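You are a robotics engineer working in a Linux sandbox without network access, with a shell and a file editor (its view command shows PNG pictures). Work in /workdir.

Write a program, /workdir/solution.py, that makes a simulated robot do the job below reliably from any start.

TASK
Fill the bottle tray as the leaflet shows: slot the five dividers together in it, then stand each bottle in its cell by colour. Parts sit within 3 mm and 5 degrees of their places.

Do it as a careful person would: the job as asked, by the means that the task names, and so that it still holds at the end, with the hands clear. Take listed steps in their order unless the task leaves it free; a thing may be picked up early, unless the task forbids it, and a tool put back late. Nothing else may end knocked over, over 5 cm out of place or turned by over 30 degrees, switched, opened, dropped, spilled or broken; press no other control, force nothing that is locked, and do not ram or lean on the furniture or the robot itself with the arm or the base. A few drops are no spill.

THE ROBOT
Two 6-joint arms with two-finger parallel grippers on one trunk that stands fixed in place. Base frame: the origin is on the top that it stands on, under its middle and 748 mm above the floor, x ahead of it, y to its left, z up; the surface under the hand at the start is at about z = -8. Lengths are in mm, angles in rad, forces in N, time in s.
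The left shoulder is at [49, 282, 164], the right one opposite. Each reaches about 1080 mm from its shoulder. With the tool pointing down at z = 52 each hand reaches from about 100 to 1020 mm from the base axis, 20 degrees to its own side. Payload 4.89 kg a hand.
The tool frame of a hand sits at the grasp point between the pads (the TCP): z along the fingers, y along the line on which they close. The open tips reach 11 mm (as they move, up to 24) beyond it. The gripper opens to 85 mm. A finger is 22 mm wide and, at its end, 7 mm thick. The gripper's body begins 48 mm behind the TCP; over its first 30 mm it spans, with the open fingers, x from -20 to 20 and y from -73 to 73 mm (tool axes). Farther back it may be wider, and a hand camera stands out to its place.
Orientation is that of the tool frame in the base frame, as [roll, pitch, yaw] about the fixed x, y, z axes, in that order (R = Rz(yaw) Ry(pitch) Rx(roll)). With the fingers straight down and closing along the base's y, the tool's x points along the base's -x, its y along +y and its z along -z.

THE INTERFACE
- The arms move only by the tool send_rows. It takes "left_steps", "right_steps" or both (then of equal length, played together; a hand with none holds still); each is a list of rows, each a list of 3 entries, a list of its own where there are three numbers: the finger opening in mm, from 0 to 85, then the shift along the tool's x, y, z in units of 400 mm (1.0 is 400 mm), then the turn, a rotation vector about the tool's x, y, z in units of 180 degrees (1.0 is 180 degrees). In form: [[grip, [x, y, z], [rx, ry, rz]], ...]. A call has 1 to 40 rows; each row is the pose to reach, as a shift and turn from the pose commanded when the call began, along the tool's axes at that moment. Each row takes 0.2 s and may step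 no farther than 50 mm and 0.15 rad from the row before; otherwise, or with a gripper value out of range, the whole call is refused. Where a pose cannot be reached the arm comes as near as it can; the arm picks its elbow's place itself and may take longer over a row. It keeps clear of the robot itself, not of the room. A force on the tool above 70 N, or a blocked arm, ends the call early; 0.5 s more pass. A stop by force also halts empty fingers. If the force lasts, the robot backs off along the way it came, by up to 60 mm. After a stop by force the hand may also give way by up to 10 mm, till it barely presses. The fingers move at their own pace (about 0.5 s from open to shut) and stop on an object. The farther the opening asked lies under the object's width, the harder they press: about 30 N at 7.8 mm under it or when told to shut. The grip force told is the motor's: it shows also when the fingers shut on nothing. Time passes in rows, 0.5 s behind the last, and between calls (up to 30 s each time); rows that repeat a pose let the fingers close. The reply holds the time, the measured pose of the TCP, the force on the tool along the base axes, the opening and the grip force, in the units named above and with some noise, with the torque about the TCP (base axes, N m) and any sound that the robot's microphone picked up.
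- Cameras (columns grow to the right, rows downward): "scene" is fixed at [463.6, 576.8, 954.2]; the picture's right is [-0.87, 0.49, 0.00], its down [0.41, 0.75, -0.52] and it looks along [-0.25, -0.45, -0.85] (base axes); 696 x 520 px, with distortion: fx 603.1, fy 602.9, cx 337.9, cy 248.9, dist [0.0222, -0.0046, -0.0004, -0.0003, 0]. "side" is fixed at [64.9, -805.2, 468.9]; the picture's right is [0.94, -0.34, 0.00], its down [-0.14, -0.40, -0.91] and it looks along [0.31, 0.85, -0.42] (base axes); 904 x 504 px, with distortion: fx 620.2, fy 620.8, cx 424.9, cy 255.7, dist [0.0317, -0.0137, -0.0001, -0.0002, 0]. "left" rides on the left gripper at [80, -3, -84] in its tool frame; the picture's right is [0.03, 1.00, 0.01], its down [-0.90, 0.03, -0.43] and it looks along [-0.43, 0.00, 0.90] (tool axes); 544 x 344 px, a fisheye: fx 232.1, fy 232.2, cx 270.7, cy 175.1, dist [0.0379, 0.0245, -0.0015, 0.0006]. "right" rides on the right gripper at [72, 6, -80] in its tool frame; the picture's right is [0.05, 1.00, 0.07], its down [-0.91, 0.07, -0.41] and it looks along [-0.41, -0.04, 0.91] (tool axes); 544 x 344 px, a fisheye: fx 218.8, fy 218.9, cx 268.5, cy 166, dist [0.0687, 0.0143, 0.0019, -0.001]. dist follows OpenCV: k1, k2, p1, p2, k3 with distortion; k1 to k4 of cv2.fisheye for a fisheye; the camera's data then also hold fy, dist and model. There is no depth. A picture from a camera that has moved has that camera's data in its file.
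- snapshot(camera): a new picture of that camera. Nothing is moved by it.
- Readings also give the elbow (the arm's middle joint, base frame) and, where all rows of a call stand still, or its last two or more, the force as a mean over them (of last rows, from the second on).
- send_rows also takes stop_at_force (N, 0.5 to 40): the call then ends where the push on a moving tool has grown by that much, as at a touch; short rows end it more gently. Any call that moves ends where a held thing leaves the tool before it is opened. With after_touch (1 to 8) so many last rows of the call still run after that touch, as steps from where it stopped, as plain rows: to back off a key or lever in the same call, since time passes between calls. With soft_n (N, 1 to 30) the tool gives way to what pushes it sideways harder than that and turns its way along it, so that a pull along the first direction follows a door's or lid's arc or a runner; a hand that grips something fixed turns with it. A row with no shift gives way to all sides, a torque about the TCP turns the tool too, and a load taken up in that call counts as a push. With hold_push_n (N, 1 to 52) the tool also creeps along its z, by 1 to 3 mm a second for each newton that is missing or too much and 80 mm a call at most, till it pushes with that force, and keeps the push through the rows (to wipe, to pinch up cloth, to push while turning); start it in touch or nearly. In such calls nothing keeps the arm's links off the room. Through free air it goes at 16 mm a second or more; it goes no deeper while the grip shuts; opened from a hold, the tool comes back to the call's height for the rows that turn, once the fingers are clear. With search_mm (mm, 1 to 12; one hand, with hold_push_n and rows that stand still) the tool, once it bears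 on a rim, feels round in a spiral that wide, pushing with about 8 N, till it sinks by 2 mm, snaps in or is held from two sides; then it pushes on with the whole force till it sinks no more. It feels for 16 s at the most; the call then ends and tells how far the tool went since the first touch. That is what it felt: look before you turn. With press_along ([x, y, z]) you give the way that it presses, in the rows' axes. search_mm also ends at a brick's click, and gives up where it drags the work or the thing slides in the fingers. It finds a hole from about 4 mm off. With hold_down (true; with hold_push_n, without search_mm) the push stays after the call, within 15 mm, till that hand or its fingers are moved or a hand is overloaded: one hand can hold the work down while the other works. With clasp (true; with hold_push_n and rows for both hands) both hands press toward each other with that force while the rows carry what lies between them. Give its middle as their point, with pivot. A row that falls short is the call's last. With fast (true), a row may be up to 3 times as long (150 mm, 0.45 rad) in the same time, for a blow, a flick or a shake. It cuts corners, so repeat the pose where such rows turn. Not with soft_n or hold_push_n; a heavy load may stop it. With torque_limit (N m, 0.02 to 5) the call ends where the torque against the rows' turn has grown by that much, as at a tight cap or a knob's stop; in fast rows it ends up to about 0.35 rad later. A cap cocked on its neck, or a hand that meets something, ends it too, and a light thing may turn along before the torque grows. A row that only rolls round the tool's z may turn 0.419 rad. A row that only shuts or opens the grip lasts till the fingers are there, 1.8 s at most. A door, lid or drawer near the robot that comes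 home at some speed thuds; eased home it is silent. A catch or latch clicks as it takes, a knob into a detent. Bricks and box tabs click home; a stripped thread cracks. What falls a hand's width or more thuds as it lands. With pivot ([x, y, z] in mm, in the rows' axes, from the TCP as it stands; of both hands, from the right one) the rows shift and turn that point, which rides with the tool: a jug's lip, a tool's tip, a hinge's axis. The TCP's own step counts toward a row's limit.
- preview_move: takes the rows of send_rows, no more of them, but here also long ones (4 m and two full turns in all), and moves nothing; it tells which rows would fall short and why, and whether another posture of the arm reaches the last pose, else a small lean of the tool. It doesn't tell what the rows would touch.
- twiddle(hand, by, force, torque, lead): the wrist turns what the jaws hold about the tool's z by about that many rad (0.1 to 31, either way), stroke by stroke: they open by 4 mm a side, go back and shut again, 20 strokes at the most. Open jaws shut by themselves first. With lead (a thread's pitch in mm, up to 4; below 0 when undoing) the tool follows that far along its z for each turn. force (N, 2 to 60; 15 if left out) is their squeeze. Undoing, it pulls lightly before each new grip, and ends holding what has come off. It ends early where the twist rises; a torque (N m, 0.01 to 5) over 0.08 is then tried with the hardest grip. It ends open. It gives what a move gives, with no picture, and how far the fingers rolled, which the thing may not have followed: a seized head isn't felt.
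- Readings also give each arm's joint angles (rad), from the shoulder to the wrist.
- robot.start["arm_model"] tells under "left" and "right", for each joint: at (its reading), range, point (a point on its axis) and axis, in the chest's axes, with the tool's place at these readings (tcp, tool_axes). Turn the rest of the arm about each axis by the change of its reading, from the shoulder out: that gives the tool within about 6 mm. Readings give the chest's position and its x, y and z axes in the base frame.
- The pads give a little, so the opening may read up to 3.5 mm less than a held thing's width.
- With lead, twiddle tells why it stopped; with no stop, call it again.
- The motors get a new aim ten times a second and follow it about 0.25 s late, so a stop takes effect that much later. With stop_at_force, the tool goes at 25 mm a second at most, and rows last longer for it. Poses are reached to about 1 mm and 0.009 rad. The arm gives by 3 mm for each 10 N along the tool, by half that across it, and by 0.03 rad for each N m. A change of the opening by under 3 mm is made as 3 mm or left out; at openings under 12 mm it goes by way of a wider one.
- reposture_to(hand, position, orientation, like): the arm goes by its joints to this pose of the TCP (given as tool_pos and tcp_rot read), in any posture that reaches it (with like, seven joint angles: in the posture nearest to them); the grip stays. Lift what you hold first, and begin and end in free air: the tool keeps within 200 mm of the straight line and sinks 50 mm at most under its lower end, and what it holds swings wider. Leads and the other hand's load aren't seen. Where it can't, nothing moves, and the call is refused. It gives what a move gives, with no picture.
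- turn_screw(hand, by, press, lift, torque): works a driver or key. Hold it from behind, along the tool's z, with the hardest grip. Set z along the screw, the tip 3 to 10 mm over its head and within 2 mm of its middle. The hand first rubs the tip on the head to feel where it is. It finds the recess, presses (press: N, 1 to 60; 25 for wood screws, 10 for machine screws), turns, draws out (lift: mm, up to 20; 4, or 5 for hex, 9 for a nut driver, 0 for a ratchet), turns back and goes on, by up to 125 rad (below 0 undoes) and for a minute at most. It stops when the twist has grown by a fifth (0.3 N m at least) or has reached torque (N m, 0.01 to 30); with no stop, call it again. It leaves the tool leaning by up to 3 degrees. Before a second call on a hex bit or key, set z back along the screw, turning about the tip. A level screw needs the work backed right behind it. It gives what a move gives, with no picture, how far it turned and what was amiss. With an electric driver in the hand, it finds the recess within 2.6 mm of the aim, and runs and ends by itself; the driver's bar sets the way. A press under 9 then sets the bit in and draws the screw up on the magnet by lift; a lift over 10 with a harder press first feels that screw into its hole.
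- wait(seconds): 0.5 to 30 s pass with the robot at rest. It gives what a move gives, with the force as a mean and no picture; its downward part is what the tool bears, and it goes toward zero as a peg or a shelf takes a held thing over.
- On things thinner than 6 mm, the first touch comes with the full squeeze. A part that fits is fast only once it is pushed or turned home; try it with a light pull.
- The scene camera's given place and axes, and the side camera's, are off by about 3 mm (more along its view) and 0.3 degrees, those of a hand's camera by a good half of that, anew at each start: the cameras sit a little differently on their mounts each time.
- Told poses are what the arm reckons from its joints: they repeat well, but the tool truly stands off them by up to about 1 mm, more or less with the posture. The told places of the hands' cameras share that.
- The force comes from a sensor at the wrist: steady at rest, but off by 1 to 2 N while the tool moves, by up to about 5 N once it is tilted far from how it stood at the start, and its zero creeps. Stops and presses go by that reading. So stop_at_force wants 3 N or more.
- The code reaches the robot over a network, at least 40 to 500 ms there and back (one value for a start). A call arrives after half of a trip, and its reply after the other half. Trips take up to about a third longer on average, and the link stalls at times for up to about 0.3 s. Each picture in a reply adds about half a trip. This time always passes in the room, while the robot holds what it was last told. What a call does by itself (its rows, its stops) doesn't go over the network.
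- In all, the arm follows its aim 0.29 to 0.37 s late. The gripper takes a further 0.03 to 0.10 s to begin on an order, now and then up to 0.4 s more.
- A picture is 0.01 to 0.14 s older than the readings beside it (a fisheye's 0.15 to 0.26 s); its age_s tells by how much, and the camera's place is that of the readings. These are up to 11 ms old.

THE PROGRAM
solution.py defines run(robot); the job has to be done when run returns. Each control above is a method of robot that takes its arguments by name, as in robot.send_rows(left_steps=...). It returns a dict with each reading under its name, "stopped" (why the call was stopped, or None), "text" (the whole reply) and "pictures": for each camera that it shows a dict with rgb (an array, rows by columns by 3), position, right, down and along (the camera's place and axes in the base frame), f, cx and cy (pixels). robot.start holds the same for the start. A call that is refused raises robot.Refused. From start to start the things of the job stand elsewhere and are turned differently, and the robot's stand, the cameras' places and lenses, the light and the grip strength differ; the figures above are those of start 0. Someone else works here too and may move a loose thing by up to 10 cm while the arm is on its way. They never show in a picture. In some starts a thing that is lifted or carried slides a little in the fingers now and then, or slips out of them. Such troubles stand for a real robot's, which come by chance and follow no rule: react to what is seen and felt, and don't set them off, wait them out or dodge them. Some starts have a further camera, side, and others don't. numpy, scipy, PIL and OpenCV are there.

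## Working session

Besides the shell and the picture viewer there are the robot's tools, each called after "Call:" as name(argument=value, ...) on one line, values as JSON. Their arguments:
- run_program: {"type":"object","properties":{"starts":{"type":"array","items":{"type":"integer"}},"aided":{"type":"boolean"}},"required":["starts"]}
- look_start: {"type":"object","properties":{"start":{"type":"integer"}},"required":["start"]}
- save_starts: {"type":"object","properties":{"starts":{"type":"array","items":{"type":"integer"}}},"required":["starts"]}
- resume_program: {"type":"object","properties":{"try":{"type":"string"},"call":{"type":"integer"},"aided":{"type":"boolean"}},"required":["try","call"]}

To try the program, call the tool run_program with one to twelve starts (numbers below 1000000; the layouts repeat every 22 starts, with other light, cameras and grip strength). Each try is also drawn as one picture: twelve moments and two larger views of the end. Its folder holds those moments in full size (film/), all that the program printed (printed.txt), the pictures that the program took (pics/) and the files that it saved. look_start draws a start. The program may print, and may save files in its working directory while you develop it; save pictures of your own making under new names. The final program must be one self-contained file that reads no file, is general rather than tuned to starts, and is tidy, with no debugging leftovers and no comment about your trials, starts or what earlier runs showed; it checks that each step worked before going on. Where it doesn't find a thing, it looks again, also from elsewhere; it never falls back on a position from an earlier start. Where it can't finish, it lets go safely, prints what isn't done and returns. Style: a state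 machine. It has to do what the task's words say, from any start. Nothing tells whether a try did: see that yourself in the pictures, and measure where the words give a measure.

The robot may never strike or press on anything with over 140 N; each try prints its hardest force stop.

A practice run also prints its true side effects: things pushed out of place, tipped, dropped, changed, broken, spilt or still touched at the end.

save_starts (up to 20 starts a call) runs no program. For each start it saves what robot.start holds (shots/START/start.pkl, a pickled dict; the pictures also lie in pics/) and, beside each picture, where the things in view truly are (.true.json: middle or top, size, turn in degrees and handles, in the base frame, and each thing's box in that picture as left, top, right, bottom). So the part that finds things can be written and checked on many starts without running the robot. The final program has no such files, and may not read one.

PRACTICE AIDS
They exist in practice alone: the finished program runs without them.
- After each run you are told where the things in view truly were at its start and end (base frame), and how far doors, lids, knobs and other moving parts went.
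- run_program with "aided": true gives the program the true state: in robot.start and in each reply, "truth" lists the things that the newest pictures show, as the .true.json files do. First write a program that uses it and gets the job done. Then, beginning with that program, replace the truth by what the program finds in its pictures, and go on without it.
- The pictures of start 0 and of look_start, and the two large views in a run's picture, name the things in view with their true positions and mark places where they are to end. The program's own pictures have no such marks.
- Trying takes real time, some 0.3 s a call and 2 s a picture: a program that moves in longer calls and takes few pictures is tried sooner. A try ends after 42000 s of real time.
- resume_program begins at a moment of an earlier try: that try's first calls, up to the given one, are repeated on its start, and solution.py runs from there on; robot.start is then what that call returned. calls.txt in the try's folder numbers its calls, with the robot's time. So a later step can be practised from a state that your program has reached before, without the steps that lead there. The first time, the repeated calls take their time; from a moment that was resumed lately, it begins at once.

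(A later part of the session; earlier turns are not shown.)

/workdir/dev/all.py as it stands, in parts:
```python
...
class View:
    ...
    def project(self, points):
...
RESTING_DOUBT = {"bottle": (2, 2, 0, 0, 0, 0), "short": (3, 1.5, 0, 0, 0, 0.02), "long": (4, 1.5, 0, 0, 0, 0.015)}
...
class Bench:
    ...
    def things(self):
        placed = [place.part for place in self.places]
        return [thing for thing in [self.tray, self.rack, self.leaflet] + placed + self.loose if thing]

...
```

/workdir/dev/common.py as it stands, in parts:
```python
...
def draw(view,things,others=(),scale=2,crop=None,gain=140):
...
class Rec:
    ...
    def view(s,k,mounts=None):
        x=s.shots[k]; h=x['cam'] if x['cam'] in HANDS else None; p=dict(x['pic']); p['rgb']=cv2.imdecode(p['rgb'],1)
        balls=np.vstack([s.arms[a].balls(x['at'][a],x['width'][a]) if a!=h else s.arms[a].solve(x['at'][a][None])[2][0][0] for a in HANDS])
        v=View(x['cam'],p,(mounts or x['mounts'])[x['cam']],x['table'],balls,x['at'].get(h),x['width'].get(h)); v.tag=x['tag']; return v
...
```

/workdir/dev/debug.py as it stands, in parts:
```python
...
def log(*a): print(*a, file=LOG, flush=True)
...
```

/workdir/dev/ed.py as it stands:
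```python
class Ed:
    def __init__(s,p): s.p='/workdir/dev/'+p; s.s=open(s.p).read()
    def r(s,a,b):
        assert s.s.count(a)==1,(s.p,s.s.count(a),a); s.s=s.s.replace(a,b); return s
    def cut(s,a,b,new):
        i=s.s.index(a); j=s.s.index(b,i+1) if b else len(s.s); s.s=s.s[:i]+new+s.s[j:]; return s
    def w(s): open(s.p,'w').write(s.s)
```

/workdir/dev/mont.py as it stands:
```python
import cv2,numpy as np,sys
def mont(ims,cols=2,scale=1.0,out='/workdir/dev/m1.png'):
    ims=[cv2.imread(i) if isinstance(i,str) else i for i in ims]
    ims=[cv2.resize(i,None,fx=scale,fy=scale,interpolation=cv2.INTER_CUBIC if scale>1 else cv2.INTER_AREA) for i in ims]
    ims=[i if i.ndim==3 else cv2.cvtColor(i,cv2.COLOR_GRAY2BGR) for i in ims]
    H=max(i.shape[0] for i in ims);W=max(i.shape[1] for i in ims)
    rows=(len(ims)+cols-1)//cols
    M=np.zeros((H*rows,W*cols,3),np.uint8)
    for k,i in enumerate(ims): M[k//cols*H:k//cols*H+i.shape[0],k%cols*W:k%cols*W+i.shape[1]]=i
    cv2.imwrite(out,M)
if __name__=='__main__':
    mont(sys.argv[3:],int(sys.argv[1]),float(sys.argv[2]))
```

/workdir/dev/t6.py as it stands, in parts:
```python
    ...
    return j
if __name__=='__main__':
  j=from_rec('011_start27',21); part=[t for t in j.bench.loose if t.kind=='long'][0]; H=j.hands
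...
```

Call:
run_program(starts=[44,45,47,50,55,59,61,64], aided=true)

```text
start 44: the program ran to its end; ended at 933 s after 476 calls; force stops 0; side effects: none; picture: runs/012_start44/film.png
truly, at the start (base frame, mm): bottle tray middle [342.0, 88.0, 20.0], turned -79.0 degrees; long divider middle [262.0, 390.0, 32.0], turned 32.0 degrees; short divider middle [228.0, 454.0, 40.0], turned -147.0 degrees; short divider middle [247.0, 423.0, 40.0], turned -147.0 degrees; short divider middle [287.0, 363.0, 40.0], turned -147.0 degrees; short divider middle [306.0, 333.0, 40.0], turned -147.0 degrees; floor polish bottle middle [186.0, -134.0, 49.0], turned -2.0 degrees; floor polish bottle middle [322.0, -357.0, 49.0], turned -33.0 degrees; lemon oil bottle middle [231.0, -98.0, 49.0], turned 43.0 degrees; lemon oil bottle middle [339.0, -94.0, 49.0], turned -134.0 degrees; pine wash bottle middle [116.0, 30.0, 49.0], turned -14.0 degrees; pine wash bottle middle [189.0, -355.0, 49.0], turned -32.0 degrees; rinse aid bottle middle [366.0, -156.0, 49.0], turned 24.0 degrees; rinse aid bottle middle [515.0, -182.0, 49.0], turned 11.0 degrees; silver dip bottle middle [392.0, -227.0, 49.0], turned 101.0 degrees; silver dip bottle middle [476.0, -32.0, 49.0], turned 4.0 degrees
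truly, at the end (base frame, mm): bottle tray middle [344.0, 87.0, 20.0], turned -78.0 degrees; long divider middle [344.0, 87.0, 28.0], turned 102.0 degrees; short divider middle [329.0, 157.0, 36.0], turned 12.0 degrees; short divider middle [339.0, 110.0, 36.0], turned -168.0 degrees; short divider middle [349.0, 63.0, 36.0], turned -168.0 degrees; short divider middle [359.0, 16.0, 36.0], turned -168.0 degrees; floor polish bottle middle [113.0, -113.0, 17.0], turned 69.0 degrees; floor polish bottle middle [349.0, 186.0, 53.0], turned 46.0 degrees; lemon oil bottle middle [311.0, 128.0, 53.0], turned 14.0 degrees; lemon oil bottle middle [357.0, 139.0, 53.0], turned -122.0 degrees; pine wash bottle middle [366.0, 92.0, 53.0], turned 21.0 degrees; pine wash bottle middle [229.0, -143.0, 17.0], turned 33.0 degrees; rinse aid bottle middle [377.0, 46.0, 53.0], turned 58.0 degrees; rinse aid bottle middle [330.0, 35.0, 53.0], turned 46.0 degrees; silver dip bottle middle [388.0, -2.0, 53.0], turned 135.0 degrees; silver dip bottle middle [342.0, -10.0, 53.0], turned 16.0 degrees
carry: INJECTED: the held thing left the tool
carry: INJECTED: the held thing left the tool
carry: INJECTED: the held thing left the tool
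Not in place: red bottle, green bottle

start 45: the program ran to its end; ended at 866 s after 519 calls; force stops 0; side effects: lot blue0 is still touched; lot green0 was dropped, not set down; lot yellow0 was dropped, not set down; lot green1 was dropped, not set down; picture: runs/012_start45/film.png
truly, at the start (base frame, mm): bottle tray middle [231.0, 122.0, 17.0], turned -46.0 degrees; long divider middle [300.0, 412.0, 29.0], turned -26.0 degrees; short divider middle [331.0, 477.0, 37.0], turned 154.0 degrees; short divider middle [316.0, 445.0, 37.0], turned 154.0 degrees; short divider middle [285.0, 380.0, 37.0], turned 154.0 degrees; short divider middle [269.0, 347.0, 37.0], turned 154.0 degrees; floor polish bottle middle [485.0, -180.0, 46.0], turned -178.0 degrees; floor polish bottle middle [375.0, -194.0, 46.0], turned -72.0 degrees; lemon oil bottle middle [256.0, -180.0, 46.0], turned -18.0 degrees; lemon oil bottle middle [458.0, -52.0, 46.0], turned -12.0 degrees; pine wash bottle middle [314.0, -289.0, 46.0], turned 25.0 degrees; pine wash bottle middle [177.0, -281.0, 46.0], turned -8.0 degrees; rinse aid bottle middle [303.0, -33.0, 46.0], turned -40.0 degrees; rinse aid bottle middle [429.0, -129.0, 46.0], turned -28.0 degrees; silver dip bottle middle [451.0, -279.0, 46.0], turned 25.0 degrees; silver dip bottle middle [222.0, -133.0, 46.0], turned 131.0 degrees
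truly, at the end (base frame, mm): bottle tray middle [231.0, 122.0, 17.0], turned -46.0 degrees; long divider middle [271.0, 176.0, 19.0], turned -46.0 degrees; short divider middle [345.0, 513.0, 11.0], turned 154.0 degrees; short divider middle [370.0, 393.0, 11.0], turned 154.0 degrees; short divider middle [250.0, 315.0, 14.0], turned 154.0 degrees; short divider middle [227.0, 293.0, -4.0], turned 146.0 degrees; floor polish bottle middle [486.0, -181.0, 46.0], turned -170.0 degrees; floor polish bottle middle [431.0, -176.0, 14.0], turned -60.0 degrees; lemon oil bottle middle [271.0, 101.0, 37.0], turned -12.0 degrees; lemon oil bottle middle [458.0, -52.0, 46.0], turned -12.0 degrees; pine wash bottle middle [323.0, -275.0, 14.0], turned 17.0 degrees; pine wash bottle middle [153.0, -73.0, 14.0], turned 45.0 degrees; rinse aid bottle middle [278.0, 104.0, 192.0], turned -16.0 degrees; rinse aid bottle middle [429.0, -126.0, 46.0], turned -26.0 degrees; silver dip bottle middle [451.0, -279.0, 46.0], turned 25.0 degrees; silver dip bottle middle [316.0, 70.0, 50.0], turned 153.0 degrees
grasp: INJECTED: the held thing left the tool
carry: INJECTED: the held thing left the tool
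carry: INJECTED: the held thing left the tool
carry: INJECTED: the held thing left the tool
carry: INJECTED: the held thing left the tool
carry: INJECTED: the held thing left the tool
carry: INJECTED: the held thing left the tool
carry: INJECTED: the held thing left the tool
carry: INJECTED: the held thing left the tool
carry: INJECTED: the held thing left the tool
carry: INJECTED: the held thing left the tool
Not in place: long divider, short divider, short divider, short divider, short divider, red bottle, yellow bottle, green bottle, blue bottle, red bottle, yellow bottle, green bottle, blue bottle, white bottle

start 47: the program ran to its end; ended at 633 s after 312 calls; force stops 0; side effects: none; picture: runs/012_start47/film.png
truly, at the start (base frame, mm): bottle tray middle [261.0, 9.0, 20.0], turned -153.0 degrees; long divider middle [254.0, 258.0, 32.0], turned 44.0 degrees; short divider middle [204.0, 310.0, 40.0], turned -136.0 degrees; short divider middle [229.0, 284.0, 40.0], turned -136.0 degrees; short divider middle [279.0, 232.0, 40.0], turned -136.0 degrees; short divider middle [304.0, 206.0, 40.0], turned -136.0 degrees; floor polish bottle middle [439.0, 5.0, 49.0], turned -16.0 degrees; floor polish bottle middle [171.0, -171.0, 49.0], turned 98.0 degrees; lemon oil bottle middle [412.0, -396.0, 49.0], turned 169.0 degrees; lemon oil bottle middle [360.0, -281.0, 49.0], turned -12.0 degrees; pine wash bottle middle [163.0, -252.0, 49.0], turned 162.0 degrees; pine wash bottle middle [249.0, -139.0, 49.0], turned -19.0 degrees; rinse aid bottle middle [438.0, -106.0, 49.0], turned 46.0 degrees; rinse aid bottle middle [303.0, -274.0, 49.0], turned 6.0 degrees; silver dip bottle middle [352.0, -89.0, 49.0], turned 18.0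 degrees; silver dip bottle middle [508.0, -184.0, 49.0], turned 163.0 degrees
truly, at the end (base frame, mm): bottle tray middle [261.0, 8.0, 20.0], turned -153.0 degrees; long divider middle [261.0, 8.0, 28.0], turned 27.0 degrees; short divider middle [255.0, 228.0, 50.0], turned -122.0 degrees; short divider middle [193.0, 116.0, -1.0], turned 48.0 degrees; short divider middle [282.0, 229.0, 40.0], turned -135.0 degrees; short divider middle [306.0, 205.0, 40.0], turned -135.0 degrees; floor polish bottle middle [439.0, 5.0, 49.0], turned -16.0 degrees; floor polish bottle middle [171.0, -171.0, 49.0], turned 98.0 degrees; lemon oil bottle middle [412.0, -396.0, 49.0], turned 169.0 degrees; lemon oil bottle middle [360.0, -281.0, 49.0], turned -12.0 degrees; pine wash bottle middle [163.0, -252.0, 49.0], turned 162.0 degrees; pine wash bottle middle [249.0, -139.0, 49.0], turned -19.0 degrees; rinse aid bottle middle [438.0, -106.0, 49.0], turned 46.0 degrees; rinse aid bottle middle [303.0, -274.0, 49.0], turned 6.0 degrees; silver dip bottle middle [352.0, -89.0, 49.0], turned 18.0 degrees; silver dip bottle middle [508.0, -184.0, 49.0], turned 163.0 degrees
grasp: INJECTED: the held thing left the tool
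grasp: INJECTED: the held thing left the tool
carry: INJECTED: the held thing left the tool
grasp: INJECTED: the held thing left the tool
carry: INJECTED: the held thing left the tool
grasp: stopped in row 5 (left hand): the force on the tool changed by as much as was asked; the commanded pose now lies on the row's line, as far along as the tool got
grasp: stopped in row 5 (left hand): the force on the tool changed by as much as was asked; the commanded pose now lies on the row's line, as far along as the tool got
grasp: stopped in row 5 (right hand): the force on the tool changed by as much as was asked; the commanded pose now lies on the row's line, as far along as the tool got
grasp: stopped in row 6 (left hand): the force on the tool changed by as much as was asked; the commanded pose now lies on the row's line, as far along as the tool got
grasp: stopped in row 7 (right hand): the force on the tool changed by as much as was asked; the commanded pose now lies on the row's line, as far along as the tool got
grasp: stopped in row 7 (right hand): the force on the tool changed by as much as was asked; the commanded pose now lies on the row's line, as far along as the tool got
Not in place: short divider, short divider, short divider, short divider, red bottle, yellow bottle, green bottle, blue bottle, white bottle, red bottle, yellow bottle, green bottle, blue bottle, white bottle

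start 50: the program ran to its end; ended at 840 s after 491 calls; force stops 0; side effects: none; picture: runs/012_start50/film.png
truly, at the start (base frame, mm): bottle tray middle [299.0, 44.0, 16.0], turned -87.0 degrees; long divider middle [283.0, 299.0, 28.0], turned -35.0 degrees; short divider middle [324.0, 358.0, 36.0], turned 145.0 degrees; short divider middle [303.0, 329.0, 36.0], turned 145.0 degrees; short divider middle [262.0, 269.0, 36.0], turned 145.0 degrees; short divider middle [242.0, 240.0, 36.0], turned 145.0 degrees; floor polish bottle middle [362.0, -138.0, 45.0], turned 8.0 degrees; floor polish bottle middle [216.0, -152.0, 45.0], turned 123.0 degrees; lemon oil bottle middle [437.0, -62.0, 45.0], turned -51.0 degrees; lemon oil bottle middle [292.0, -122.0, 45.0], turned -18.0 degrees; pine wash bottle middle [256.0, -288.0, 45.0], turned -147.0 degrees; pine wash bottle middle [294.0, -187.0, 45.0], turned 101.0 degrees; rinse aid bottle middle [363.0, -239.0, 45.0], turned 175.0 degrees; rinse aid bottle middle [109.0, -177.0, 45.0], turned 73.0 degrees; silver dip bottle middle [129.0, -309.0, 45.0], turned 107.0 degrees; silver dip bottle middle [337.0, -427.0, 45.0], turned 123.0 degrees
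truly, at the end (base frame, mm): bottle tray middle [300.0, 45.0, 16.0], turned -87.0 degrees; long divider middle [300.0, 45.0, 24.0], turned -86.0 degrees; short divider middle [305.0, -26.0, 32.0], turned -176.0 degrees; short divider middle [302.0, 21.0, 32.0], turned -176.0 degrees; short divider middle [296.0, 117.0, 32.0], turned 4.0 degrees; short divider middle [299.0, 70.0, 32.0], turned 3.0 degrees; floor polish bottle middle [270.0, 140.0, 49.0], turned 34.0 degrees; floor polish bottle middle [319.0, 143.0, 49.0], turned 149.0 degrees; lemon oil bottle middle [322.0, 95.0, 49.0], turned -25.0 degrees; lemon oil bottle middle [400.0, 171.0, 13.0], turned 117.0 degrees; pine wash bottle middle [281.0, 44.0, 84.0], turned 168.0 degrees; pine wash bottle middle [444.0, 12.0, 12.0], turned 124.0 degrees; rinse aid bottle middle [260.0, -247.0, 13.0], turned 109.0 degrees; rinse aid bottle middle [326.0, -1.0, 49.0], turned 77.0 degrees; silver dip bottle middle [330.0, -49.0, 49.0], turned 104.0 degrees; silver dip bottle middle [393.0, -481.0, 13.0], turned 45.0 degrees
carry: INJECTED: the held thing left the tool
carry: INJECTED: the held thing left the tool
carry: INJECTED: the held thing left the tool
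carry: INJECTED: the held thing left the tool
carry: INJECTED: the held thing left the tool
Not in place: green bottle, yellow bottle, green bottle, blue bottle, white bottle

start 55: the program ran to its end; ended at 1111 s after 606 calls; force stops 0; side effects: lot yellow0 was dropped, not set down; lot green0 was dropped, not set down; lot yellow1 was dropped, not set down; lot red1 was dropped, not set down; lot green1 was dropped, not set down; lot white0 was dropped, not set down; picture: runs/012_start55/film.png
truly, at the start (base frame, mm): bottle tray middle [256.0, 18.0, 22.0], turned 8.0 degrees; long divider middle [225.0, 244.0, 34.0], turned 43.0 degrees; short divider middle [177.0, 297.0, 42.0], turned -137.0 degrees; short divider middle [201.0, 271.0, 42.0], turned -137.0 degrees; short divider middle [250.0, 218.0, 42.0], turned -137.0 degrees; short divider middle [274.0, 191.0, 42.0], turned -137.0 degrees; floor polish bottle middle [399.0, -324.0, 51.0], turned -41.0 degrees; floor polish bottle middle [489.0, 15.0, 51.0], turned 143.0 degrees; lemon oil bottle middle [269.0, -280.0, 51.0], turned -53.0 degrees; lemon oil bottle middle [209.0, -286.0, 51.0], turned 16.0 degrees; pine wash bottle middle [604.0, -119.0, 51.0], turned -16.0 degrees; pine wash bottle middle [504.0, -146.0, 51.0], turned -7.0 degrees; rinse aid bottle middle [414.0, -201.0, 51.0], turned 5.0 degrees; rinse aid bottle middle [432.0, -113.0, 51.0], turned 45.0 degrees; silver dip bottle middle [374.0, -128.0, 51.0], turned -4.0 degrees; silver dip bottle middle [255.0, -149.0, 51.0], turned 9.0 degrees
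truly, at the end (base frame, mm): bottle tray middle [255.0, 18.0, 22.0], turned 8.0 degrees; long divider middle [246.0, 101.0, 1.0], turned 8.0 degrees; short divider middle [327.0, 28.0, 38.0], turned -82.0 degrees; short divider middle [64.0, 144.0, 1.0], turned 17.0 degrees; short divider middle [365.0, 128.0, 27.0], turned -67.0 degrees; short divider middle [313.0, 147.0, 25.0], turned -124.0 degrees; floor polish bottle middle [354.0, 9.0, 55.0], turned 11.0 degrees; floor polish bottle middle [438.0, -29.0, 19.0], turned -30.0 degrees; lemon oil bottle middle [236.0, -302.0, 19.0], turned -32.0 degrees; lemon oil bottle middle [151.0, -259.0, 19.0], turned -85.0 degrees; pine wash bottle middle [460.0, -145.0, 19.0], turned -37.0 degrees; pine wash bottle middle [469.0, -65.0, 19.0], turned -39.0 degrees; rinse aid bottle middle [396.0, -268.0, 19.0], turned -15.0 degrees; rinse aid bottle middle [212.0, -12.0, 55.0], turned 76.0 degrees; silver dip bottle middle [219.0, -210.0, 19.0], turned 75.0 degrees; silver dip bottle middle [162.0, -15.0, 55.0], turned 46.0 degrees
grasp: INJECTED: the held thing left the tool
carry: INJECTED: the held thing left the tool
carry: INJECTED: the held thing left the tool
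carry: INJECTED: the held thing left the tool
carry: INJECTED: the held thing left the tool
carry: INJECTED: the held thing left the tool
carry: INJECTED: the held thing left the tool
carry: INJECTED: the held thing left the tool
carry: INJECTED: the held thing left the tool
carry: INJECTED: the held thing left the tool
carry: INJECTED: the held thing left the tool
carry: INJECTED: the held thing left the tool
carry: INJECTED: the held thing left the tool
carry: INJECTED: the held thing left the tool
carry: INJECTED: the held thing left the tool
carry: INJECTED: the held thing left the tool
carry: INJECTED: the held thing left the tool
Not in place: long divider, short divider, short divider, short divider, yellow bottle, green bottle, white bottle, red bottle, yellow bottle, green bottle, blue bottle, white bottle

start 59: the program ran to its end; ended at 300 s after 196 calls; force stops 0; side effects: lot short1 is still touched; picture: runs/012_start59/film.png
truly, at the start (base frame, mm): bottle tray middle [294.0, 60.0, 20.0], turned -105.0 degrees; long divider middle [348.0, 299.0, 32.0], turned 2.0 degrees; short divider middle [345.0, 371.0, 40.0], turned -178.0 degrees; short divider middle [347.0, 335.0, 40.0], turned -178.0 degrees; short divider middle [350.0, 263.0, 40.0], turned -178.0 degrees; short divider middle [351.0, 227.0, 40.0], turned -178.0 degrees; floor polish bottle middle [258.0, -134.0, 49.0], turned 21.0 degrees; floor polish bottle middle [124.0, -211.0, 49.0], turned -144.0 degrees; lemon oil bottle middle [452.0, -168.0, 49.0], turned 176.0 degrees; lemon oil bottle middle [466.0, -275.0, 49.0], turned 132.0 degrees; pine wash bottle middle [112.0, -29.0, 49.0], turned 90.0 degrees; pine wash bottle middle [270.0, -263.0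, 49.0], turned -23.0 degrees; rinse aid bottle middle [387.0, -247.0, 49.0], turned 18.0 degrees; rinse aid bottle middle [198.0, -223.0, 49.0], turned 8.0 degrees; silver dip bottle middle [266.0, -333.0, 49.0], turned 44.0 degrees; silver dip bottle middle [392.0, -27.0, 49.0], turned 11.0 degrees
truly, at the end (base frame, mm): bottle tray middle [290.0, 41.0, 20.0], turned -105.0 degrees; long divider middle [289.0, 40.0, 28.0], turned -105.0 degrees; short divider middle [303.0, 93.0, 60.0], turned 165.0 degrees; short divider middle [310.0, 113.0, 215.0], turned 165.0 degrees; short divider middle [350.0, 263.0, 40.0], turned -178.0 degrees; short divider middle [351.0, 227.0, 40.0], turned -178.0 degrees; floor polish bottle middle [258.0, -134.0, 49.0], turned 21.0 degrees; floor polish bottle middle [124.0, -211.0, 49.0], turned -144.0 degrees; lemon oil bottle middle [452.0, -168.0, 49.0], turned 176.0 degrees; lemon oil bottle middle [466.0, -275.0, 49.0], turned 132.0 degrees; pine wash bottle middle [112.0, -29.0, 49.0], turned 90.0 degrees; pine wash bottle middle [270.0, -263.0, 49.0], turned -23.0 degrees; rinse aid bottle middle [387.0, -247.0, 49.0], turned 18.0 degrees; rinse aid bottle middle [198.0, -223.0, 49.0], turned 8.0 degrees; silver dip bottle middle [266.0, -333.0, 49.0], turned 44.0 degrees; silver dip bottle middle [392.0, -27.0, 49.0], turned 11.0 degrees
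carry: INJECTED: the held thing left the tool
Not in place: short divider, short divider, short divider, short divider, red bottle, yellow bottle, green bottle, blue bottle, white bottle, red bottle, yellow bottle, green bottle, blue bottle, white bottle

start 61: the program ran to its end; ended at 1107 s after 567 calls; force stops 0; side effects: lot yellow1 was dropped, not set down; lot green1 was dropped, not set down; lot white1 was dropped, not set down; lot blue1 was dropped, not set down; lot green0 was dropped, not set down; picture: runs/012_start61/film.png
truly, at the start (base frame, mm): bottle tray middle [322.0, 47.0, 23.0], turned -69.0 degrees; long divider middle [414.0, 309.0, 35.0], turned -36.0 degrees; short divider middle [454.0, 370.0, 43.0], turned 144.0 degrees; short divider middle [432.0, 341.0, 43.0], turned 144.0 degrees; short divider middle [390.0, 282.0, 43.0], turned 144.0 degrees; short divider middle [369.0, 253.0, 43.0], turned 144.0 degrees; floor polish bottle middle [497.0, -307.0, 52.0], turned -5.0 degrees; floor polish bottle middle [386.0, -178.0, 52.0], turned 88.0 degrees; lemon oil bottle middle [574.0, -200.0, 52.0], turned -154.0 degrees; lemon oil bottle middle [171.0, -290.0, 52.0], turned -66.0 degrees; pine wash bottle middle [464.0, -120.0, 52.0], turned -173.0 degrees; pine wash bottle middle [238.0, -123.0, 52.0], turned 165.0 degrees; rinse aid bottle middle [129.0, -77.0, 52.0], turned 93.0 degrees; rinse aid bottle middle [262.0, -389.0, 52.0], turned -127.0 degrees; silver dip bottle middle [437.0, -258.0, 52.0], turned 37.0 degrees; silver dip bottle middle [261.0, -241.0, 52.0], turned -21.0 degrees
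truly, at the end (base frame, mm): bottle tray middle [322.0, 47.0, 23.0], turned -69.0 degrees; long divider middle [323.0, 47.0, 31.0], turned -69.0 degrees; short divider middle [359.0, 261.0, 28.0], turned 67.0 degrees; short divider middle [463.0, 190.0, 4.0], turned -128.0 degrees; short divider middle [297.0, 114.0, 39.0], turned -159.0 degrees; short divider middle [411.0, 123.0, 2.0], turned -89.0 degrees; floor polish bottle middle [310.0, 147.0, 56.0], turned 61.0 degrees; floor polish bottle middle [467.0, -168.0, 20.0], turned 102.0 degrees; lemon oil bottle middle [649.0, -216.0, 19.0], turned -106.0 degrees; lemon oil bottle middle [221.0, 6.0, 20.0], turned 41.0 degrees; pine wash bottle middle [344.0, 53.0, 56.0], turned -147.0 degrees; pine wash bottle middle [270.0, -203.0, 20.0], turned 65.0 degrees; rinse aid bottle middle [335.0, 1.0, 78.0], turned 93.0 degrees; rinse aid bottle middle [296.0, -339.0, 20.0], turned 2.0 degrees; silver dip bottle middle [380.0, -33.0, 56.0], turned 53.0 degrees; silver dip bottle middle [342.0, -260.0, 20.0], turned 97.0 degrees
carry: INJECTED: the held thing left the tool
carry: INJECTED: the held thing left the tool
carry: INJECTED: the held thing left the tool
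carry: INJECTED: the held thing left the tool
carry: INJECTED: the held thing left the tool
carry: INJECTED: the held thing left the tool
carry: INJECTED: the held thing left the tool
carry: INJECTED: the held thing left the tool
carry: INJECTED: the held thing left the tool
carry: INJECTED: the held thing left the tool
carry: INJECTED: the held thing left the tool
carry: INJECTED: the held thing left the tool
carry: INJECTED: the held thing left the tool
carry: INJECTED: the held thing left the tool
Not in place: short divider, short divider, short divider, yellow bottle, green bottle, blue bottle, red bottle, yellow bottle, green bottle, blue bottle, white bottle

start 64: the program ran to its end; ended at 931 s after 459 calls; force stops 0; side effects: none; picture: runs/012_start64/film.png
truly, at the start (base frame, mm): bottle tray middle [337.0, -18.0, 14.0], turned -89.0 degrees; long divider middle [306.0, 262.0, 26.0], turned 12.0 degrees; short divider middle [290.0, 332.0, 34.0], turned -168.0 degrees; short divider middle [298.0, 297.0, 34.0], turned -167.0 degrees; short divider middle [313.0, 227.0, 34.0], turned -168.0 degrees; short divider middle [321.0, 192.0, 34.0], turned -168.0 degrees; floor polish bottle middle [474.0, -275.0, 43.0], turned -26.0 degrees; floor polish bottle middle [398.0, -222.0, 43.0], turned -179.0 degrees; lemon oil bottle middle [314.0, -224.0, 43.0], turned -21.0 degrees; lemon oil bottle middle [476.0, -178.0, 43.0], turned 68.0 degrees; pine wash bottle middle [237.0, -393.0, 43.0], turned 116.0 degrees; pine wash bottle middle [195.0, -165.0, 43.0], turned 146.0 degrees; rinse aid bottle middle [293.0, -308.0, 43.0], turned -60.0 degrees; rinse aid bottle middle [364.0, -402.0, 43.0], turned -77.0 degrees;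 silver dip bottle middle [215.0, -320.0, 43.0], turned 27.0 degrees; silver dip bottle middle [222.0, -67.0, 43.0], turned 6.0 degrees
truly, at the end (base frame, mm): bottle tray middle [338.0, -18.0, 14.0], turned -89.0 degrees; long divider middle [338.0, -18.0, 22.0], turned -89.0 degrees; short divider middle [336.0, 54.0, 30.0], turned -179.0 degrees; short divider middle [337.0, 6.0, 30.0], turned -179.0 degrees; short divider middle [338.0, -42.0, 30.0], turned -179.0 degrees; short divider middle [339.0, -90.0, 30.0], turned -179.0 degrees; floor polish bottle middle [312.0, 78.0, 47.0], turned 20.0 degrees; floor polish bottle middle [359.0, 79.0, 47.0], turned -128.0 degrees; lemon oil bottle middle [360.0, 30.0, 47.0], turned 13.0 degrees; lemon oil bottle middle [313.0, 30.0, 47.0], turned 92.0 degrees; pine wash bottle middle [360.0, -20.0, 47.0], turned 163.0 degrees; pine wash bottle middle [313.0, -19.0, 47.0], turned 147.0 degrees; rinse aid bottle middle [363.0, -65.0, 47.0], turned -13.0 degrees; rinse aid bottle middle [313.0, -68.0, 47.0], turned -18.0 degrees; silver dip bottle middle [289.0, -183.0, 11.0], turned -59.0 degrees; silver dip bottle middle [236.0, 3.0, 11.0], turned -12.0 degrees
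carry: INJECTED: the held thing left the tool
carry: INJECTED: the held thing left the tool
carry: INJECTED: the held thing left the tool
Not in place: white bottle, white bottle
```

```bash
cd /workdir/dev; cat > lost.py <<'EOF'
from common import *
def cases(pat='012_*'):
    for f in sorted(glob.glob(f'/workdir/runs/{pat}/log.txt')):
        for l in open(f):
            if l.startswith('LOST'):
                _,a,b,d=l.split(' ',3); yield f.split('/')[-2],int(a),int(b),eval(d)
RECS={}
def rec(n):
    if n not in RECS: RECS.clear(); RECS[n]=Rec(n)
    return RECS[n]
def crop(v,im,p,sc,h):
    q=v.project(np.array(p,float))*sc; q=np.array(im.shape[1::-1])-q if v.hand else q
    return cv2.getRectSubPix(im,(2*h,2*h),(float(q[0]),float(q[1])))
if __name__=='__main__':
    ims=[]
    for i,(n,a,b,t) in enumerate(cases()):
        print(i,n[9:],b-a,t['name'][:5],*map(int,t['centre']),t['tilt'],end=' | ')
        if 'divider' in t['name'] or t['centre'][2]>25:
            v=rec(n).view((a+b)//2 if b>a else a-3); im=crop(v,draw(v,[],(),2),t['centre'],2,150); cv2.putText(im,str(i),(5,20),0,0.7,(0,255,255),2); ims.append(im)
    mont(ims,6,1)
EOF
python lost.py
```

```text
0 44 5 floor 186 -134 49 0 | 1 44 5 pine  227 -144 17 90 | 2 45 5 long  299 413 29 0 | 3 45 5 short 269 347 37 0 | 4 45 5 short 284 379 37 0 | 5 45 5 short 316 444 37 0 | 6 45 5 short 331 477 37 0 | 7 45 5 pine  177 -281 46 0 | 8 45 5 pine  314 -289 46 0 | 9 45 5 lemon 256 -180 46 0 | 10 45 5 floor 375 -195 46 0 | 11 47 5 short 263 230 58 46 | 12 47 5 short 280 231 40 5 | 13 50 5 silve 129 -309 45 0 | 14 50 5 pine  305 46 83 99 | 15 50 5 pine  290 41 83 99 | 16 50 5 lemon 400 171 13 90 | 17 50 5 rinse 260 -247 13 90 | 18 55 5 long  226 244 34 0 | 19 55 5 short 213 231 42 1 | 20 55 5 short 64 144 1 90 | 21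 55 5 short 365 125 27 96 | 22 55 5 lemon 209 -286 51 0 | 23 55 5 lemon 269 -280 51 0 | 24 55 5 silve 255 -149 51 0 | 25 55 5 rinse 414 -201 51 0 | 26 55 5 silve 375 -131 51 0 | 27 55 5 pine  504 -146 51 0 | 28 55 5 pine  604 -120 51 0 | 29 55 5 floor 501 38 51 0 | 30 59 5 short 316 137 84 13 | 31 61 5 short 369 253 43 0 | 32 61 5 short 433 341 43 1 | 33 61 5 short 454 370 43 0 | 34 61 5 rinse 262 -389 52 0 | 35 61 5 silve 261 -241 52 0 | 36 61 5 lemon 267 -47 52 0 | 37 61 5 pine  270 -203 20 90 | 38 61 5 rinse 129 -77 52 0 | 39 61 5 floor 393 -184 52 0 | 40 61 5 pine  464 -120 52 0 | 41 61 5 lemon 574 -200 52 0 | 42 64 5 silve 215 -320 43 0 | 43 64 5 silve 289 -183 11 90 | 
```

```bash
cd /workdir/dev; python - <<'EOF'
from ed import Ed
e=Ed('lost.py')
e.cut('def cases(','RECS={}','''def cases(pat='012_*'):
    for f in sorted(glob.glob(f'/workdir/runs/{pat}/log.txt')):
        n=f.split('/')[-2]; old=[]
        for l in open(f):
            if l.startswith('LOST'):
                _,a,b,d=l.split(' ',3); a,b,d=int(a),int(b),eval(d); R=rec(n); T=R.things(a)
                c=[x for s in R.shots[a:b][::-1] for x in s['truth'] if x['name']==d['name'] and all(np.linalg.norm(t.middle-x['centre'])>8 for t in T if t.kind in RESTING_DOUBT)]
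                if c: t=max(c,key=lambda x:min([np.linalg.norm(np.subtract(o,x['centre'])) for o in old]+[999])); old.append(t['centre']); yield n,a,b,t
''').w()
EOF
python lost.py
```

```text
0 44 5 floor 113 -113 17 90 | 1 44 5 pine  227 -144 17 90 | 2 45 5 long  271 176 19 24 | 3 45 5 short 227 293 -4 90 | 4 45 5 short 278 360 55 0 | 5 45 5 short 370 393 11 90 | 6 45 5 short 345 513 11 117 | 7 45 5 pine  153 -73 14 90 | 8 45 5 pine  323 -275 14 90 | 9 45 5 lemon 272 102 37 63 | 10 45 5 floor 431 -176 14 90 | 11 47 5 short 263 230 58 46 | 12 47 5 short 280 231 40 5 | 13 50 5 silve 143 -315 45 1 | 14 50 5 pine  305 46 83 99 | 15 50 5 pine  424 55 13 90 | 16 50 5 lemon 400 171 13 90 | 17 50 5 rinse 260 -247 13 90 | 18 55 5 long  247 86 26 7 | 19 55 5 short 64 144 1 90 | 20 55 5 short 365 125 27 96 | 21 55 5 short 313 147 26 78 | 22 55 5 lemon 151 -248 19 90 | 23 55 5 lemon 236 -302 19 90 | 24 55 5 silve 162 -15 55 0 | 25 55 5 rinse 396 -268 19 90 | 26 55 5 silve 219 -210 19 90 | 27 55 5 pine  442 -42 19 90 | 28 55 5 pine  451 -137 19 90 | 29 55 5 floor 438 -29 19 90 | 30 59 5 short 316 137 84 13 | 31 61 5 short 410 122 2 90 | 32 61 5 short 378 105 37 107 | 33 61 5 short 359 261 28 90 | 34 61 5 rinse 296 -339 20 90 | 35 61 5 silve 338 -229 20 90 | 36 61 5 lemon 221 6 20 90 | 37 61 5 pine  270 -203 20 90 | 38 61 5 rinse 336 1 78 65 | 39 61 5 floor 467 -168 20 90 | 40 61 5 pine  344 53 56 0 | 41 61 5 lemon 649 -216 19 90 | 42 64 5 silve 289 -183 11 90 | 43 64 5 silve 236 3 11 90 | 
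```

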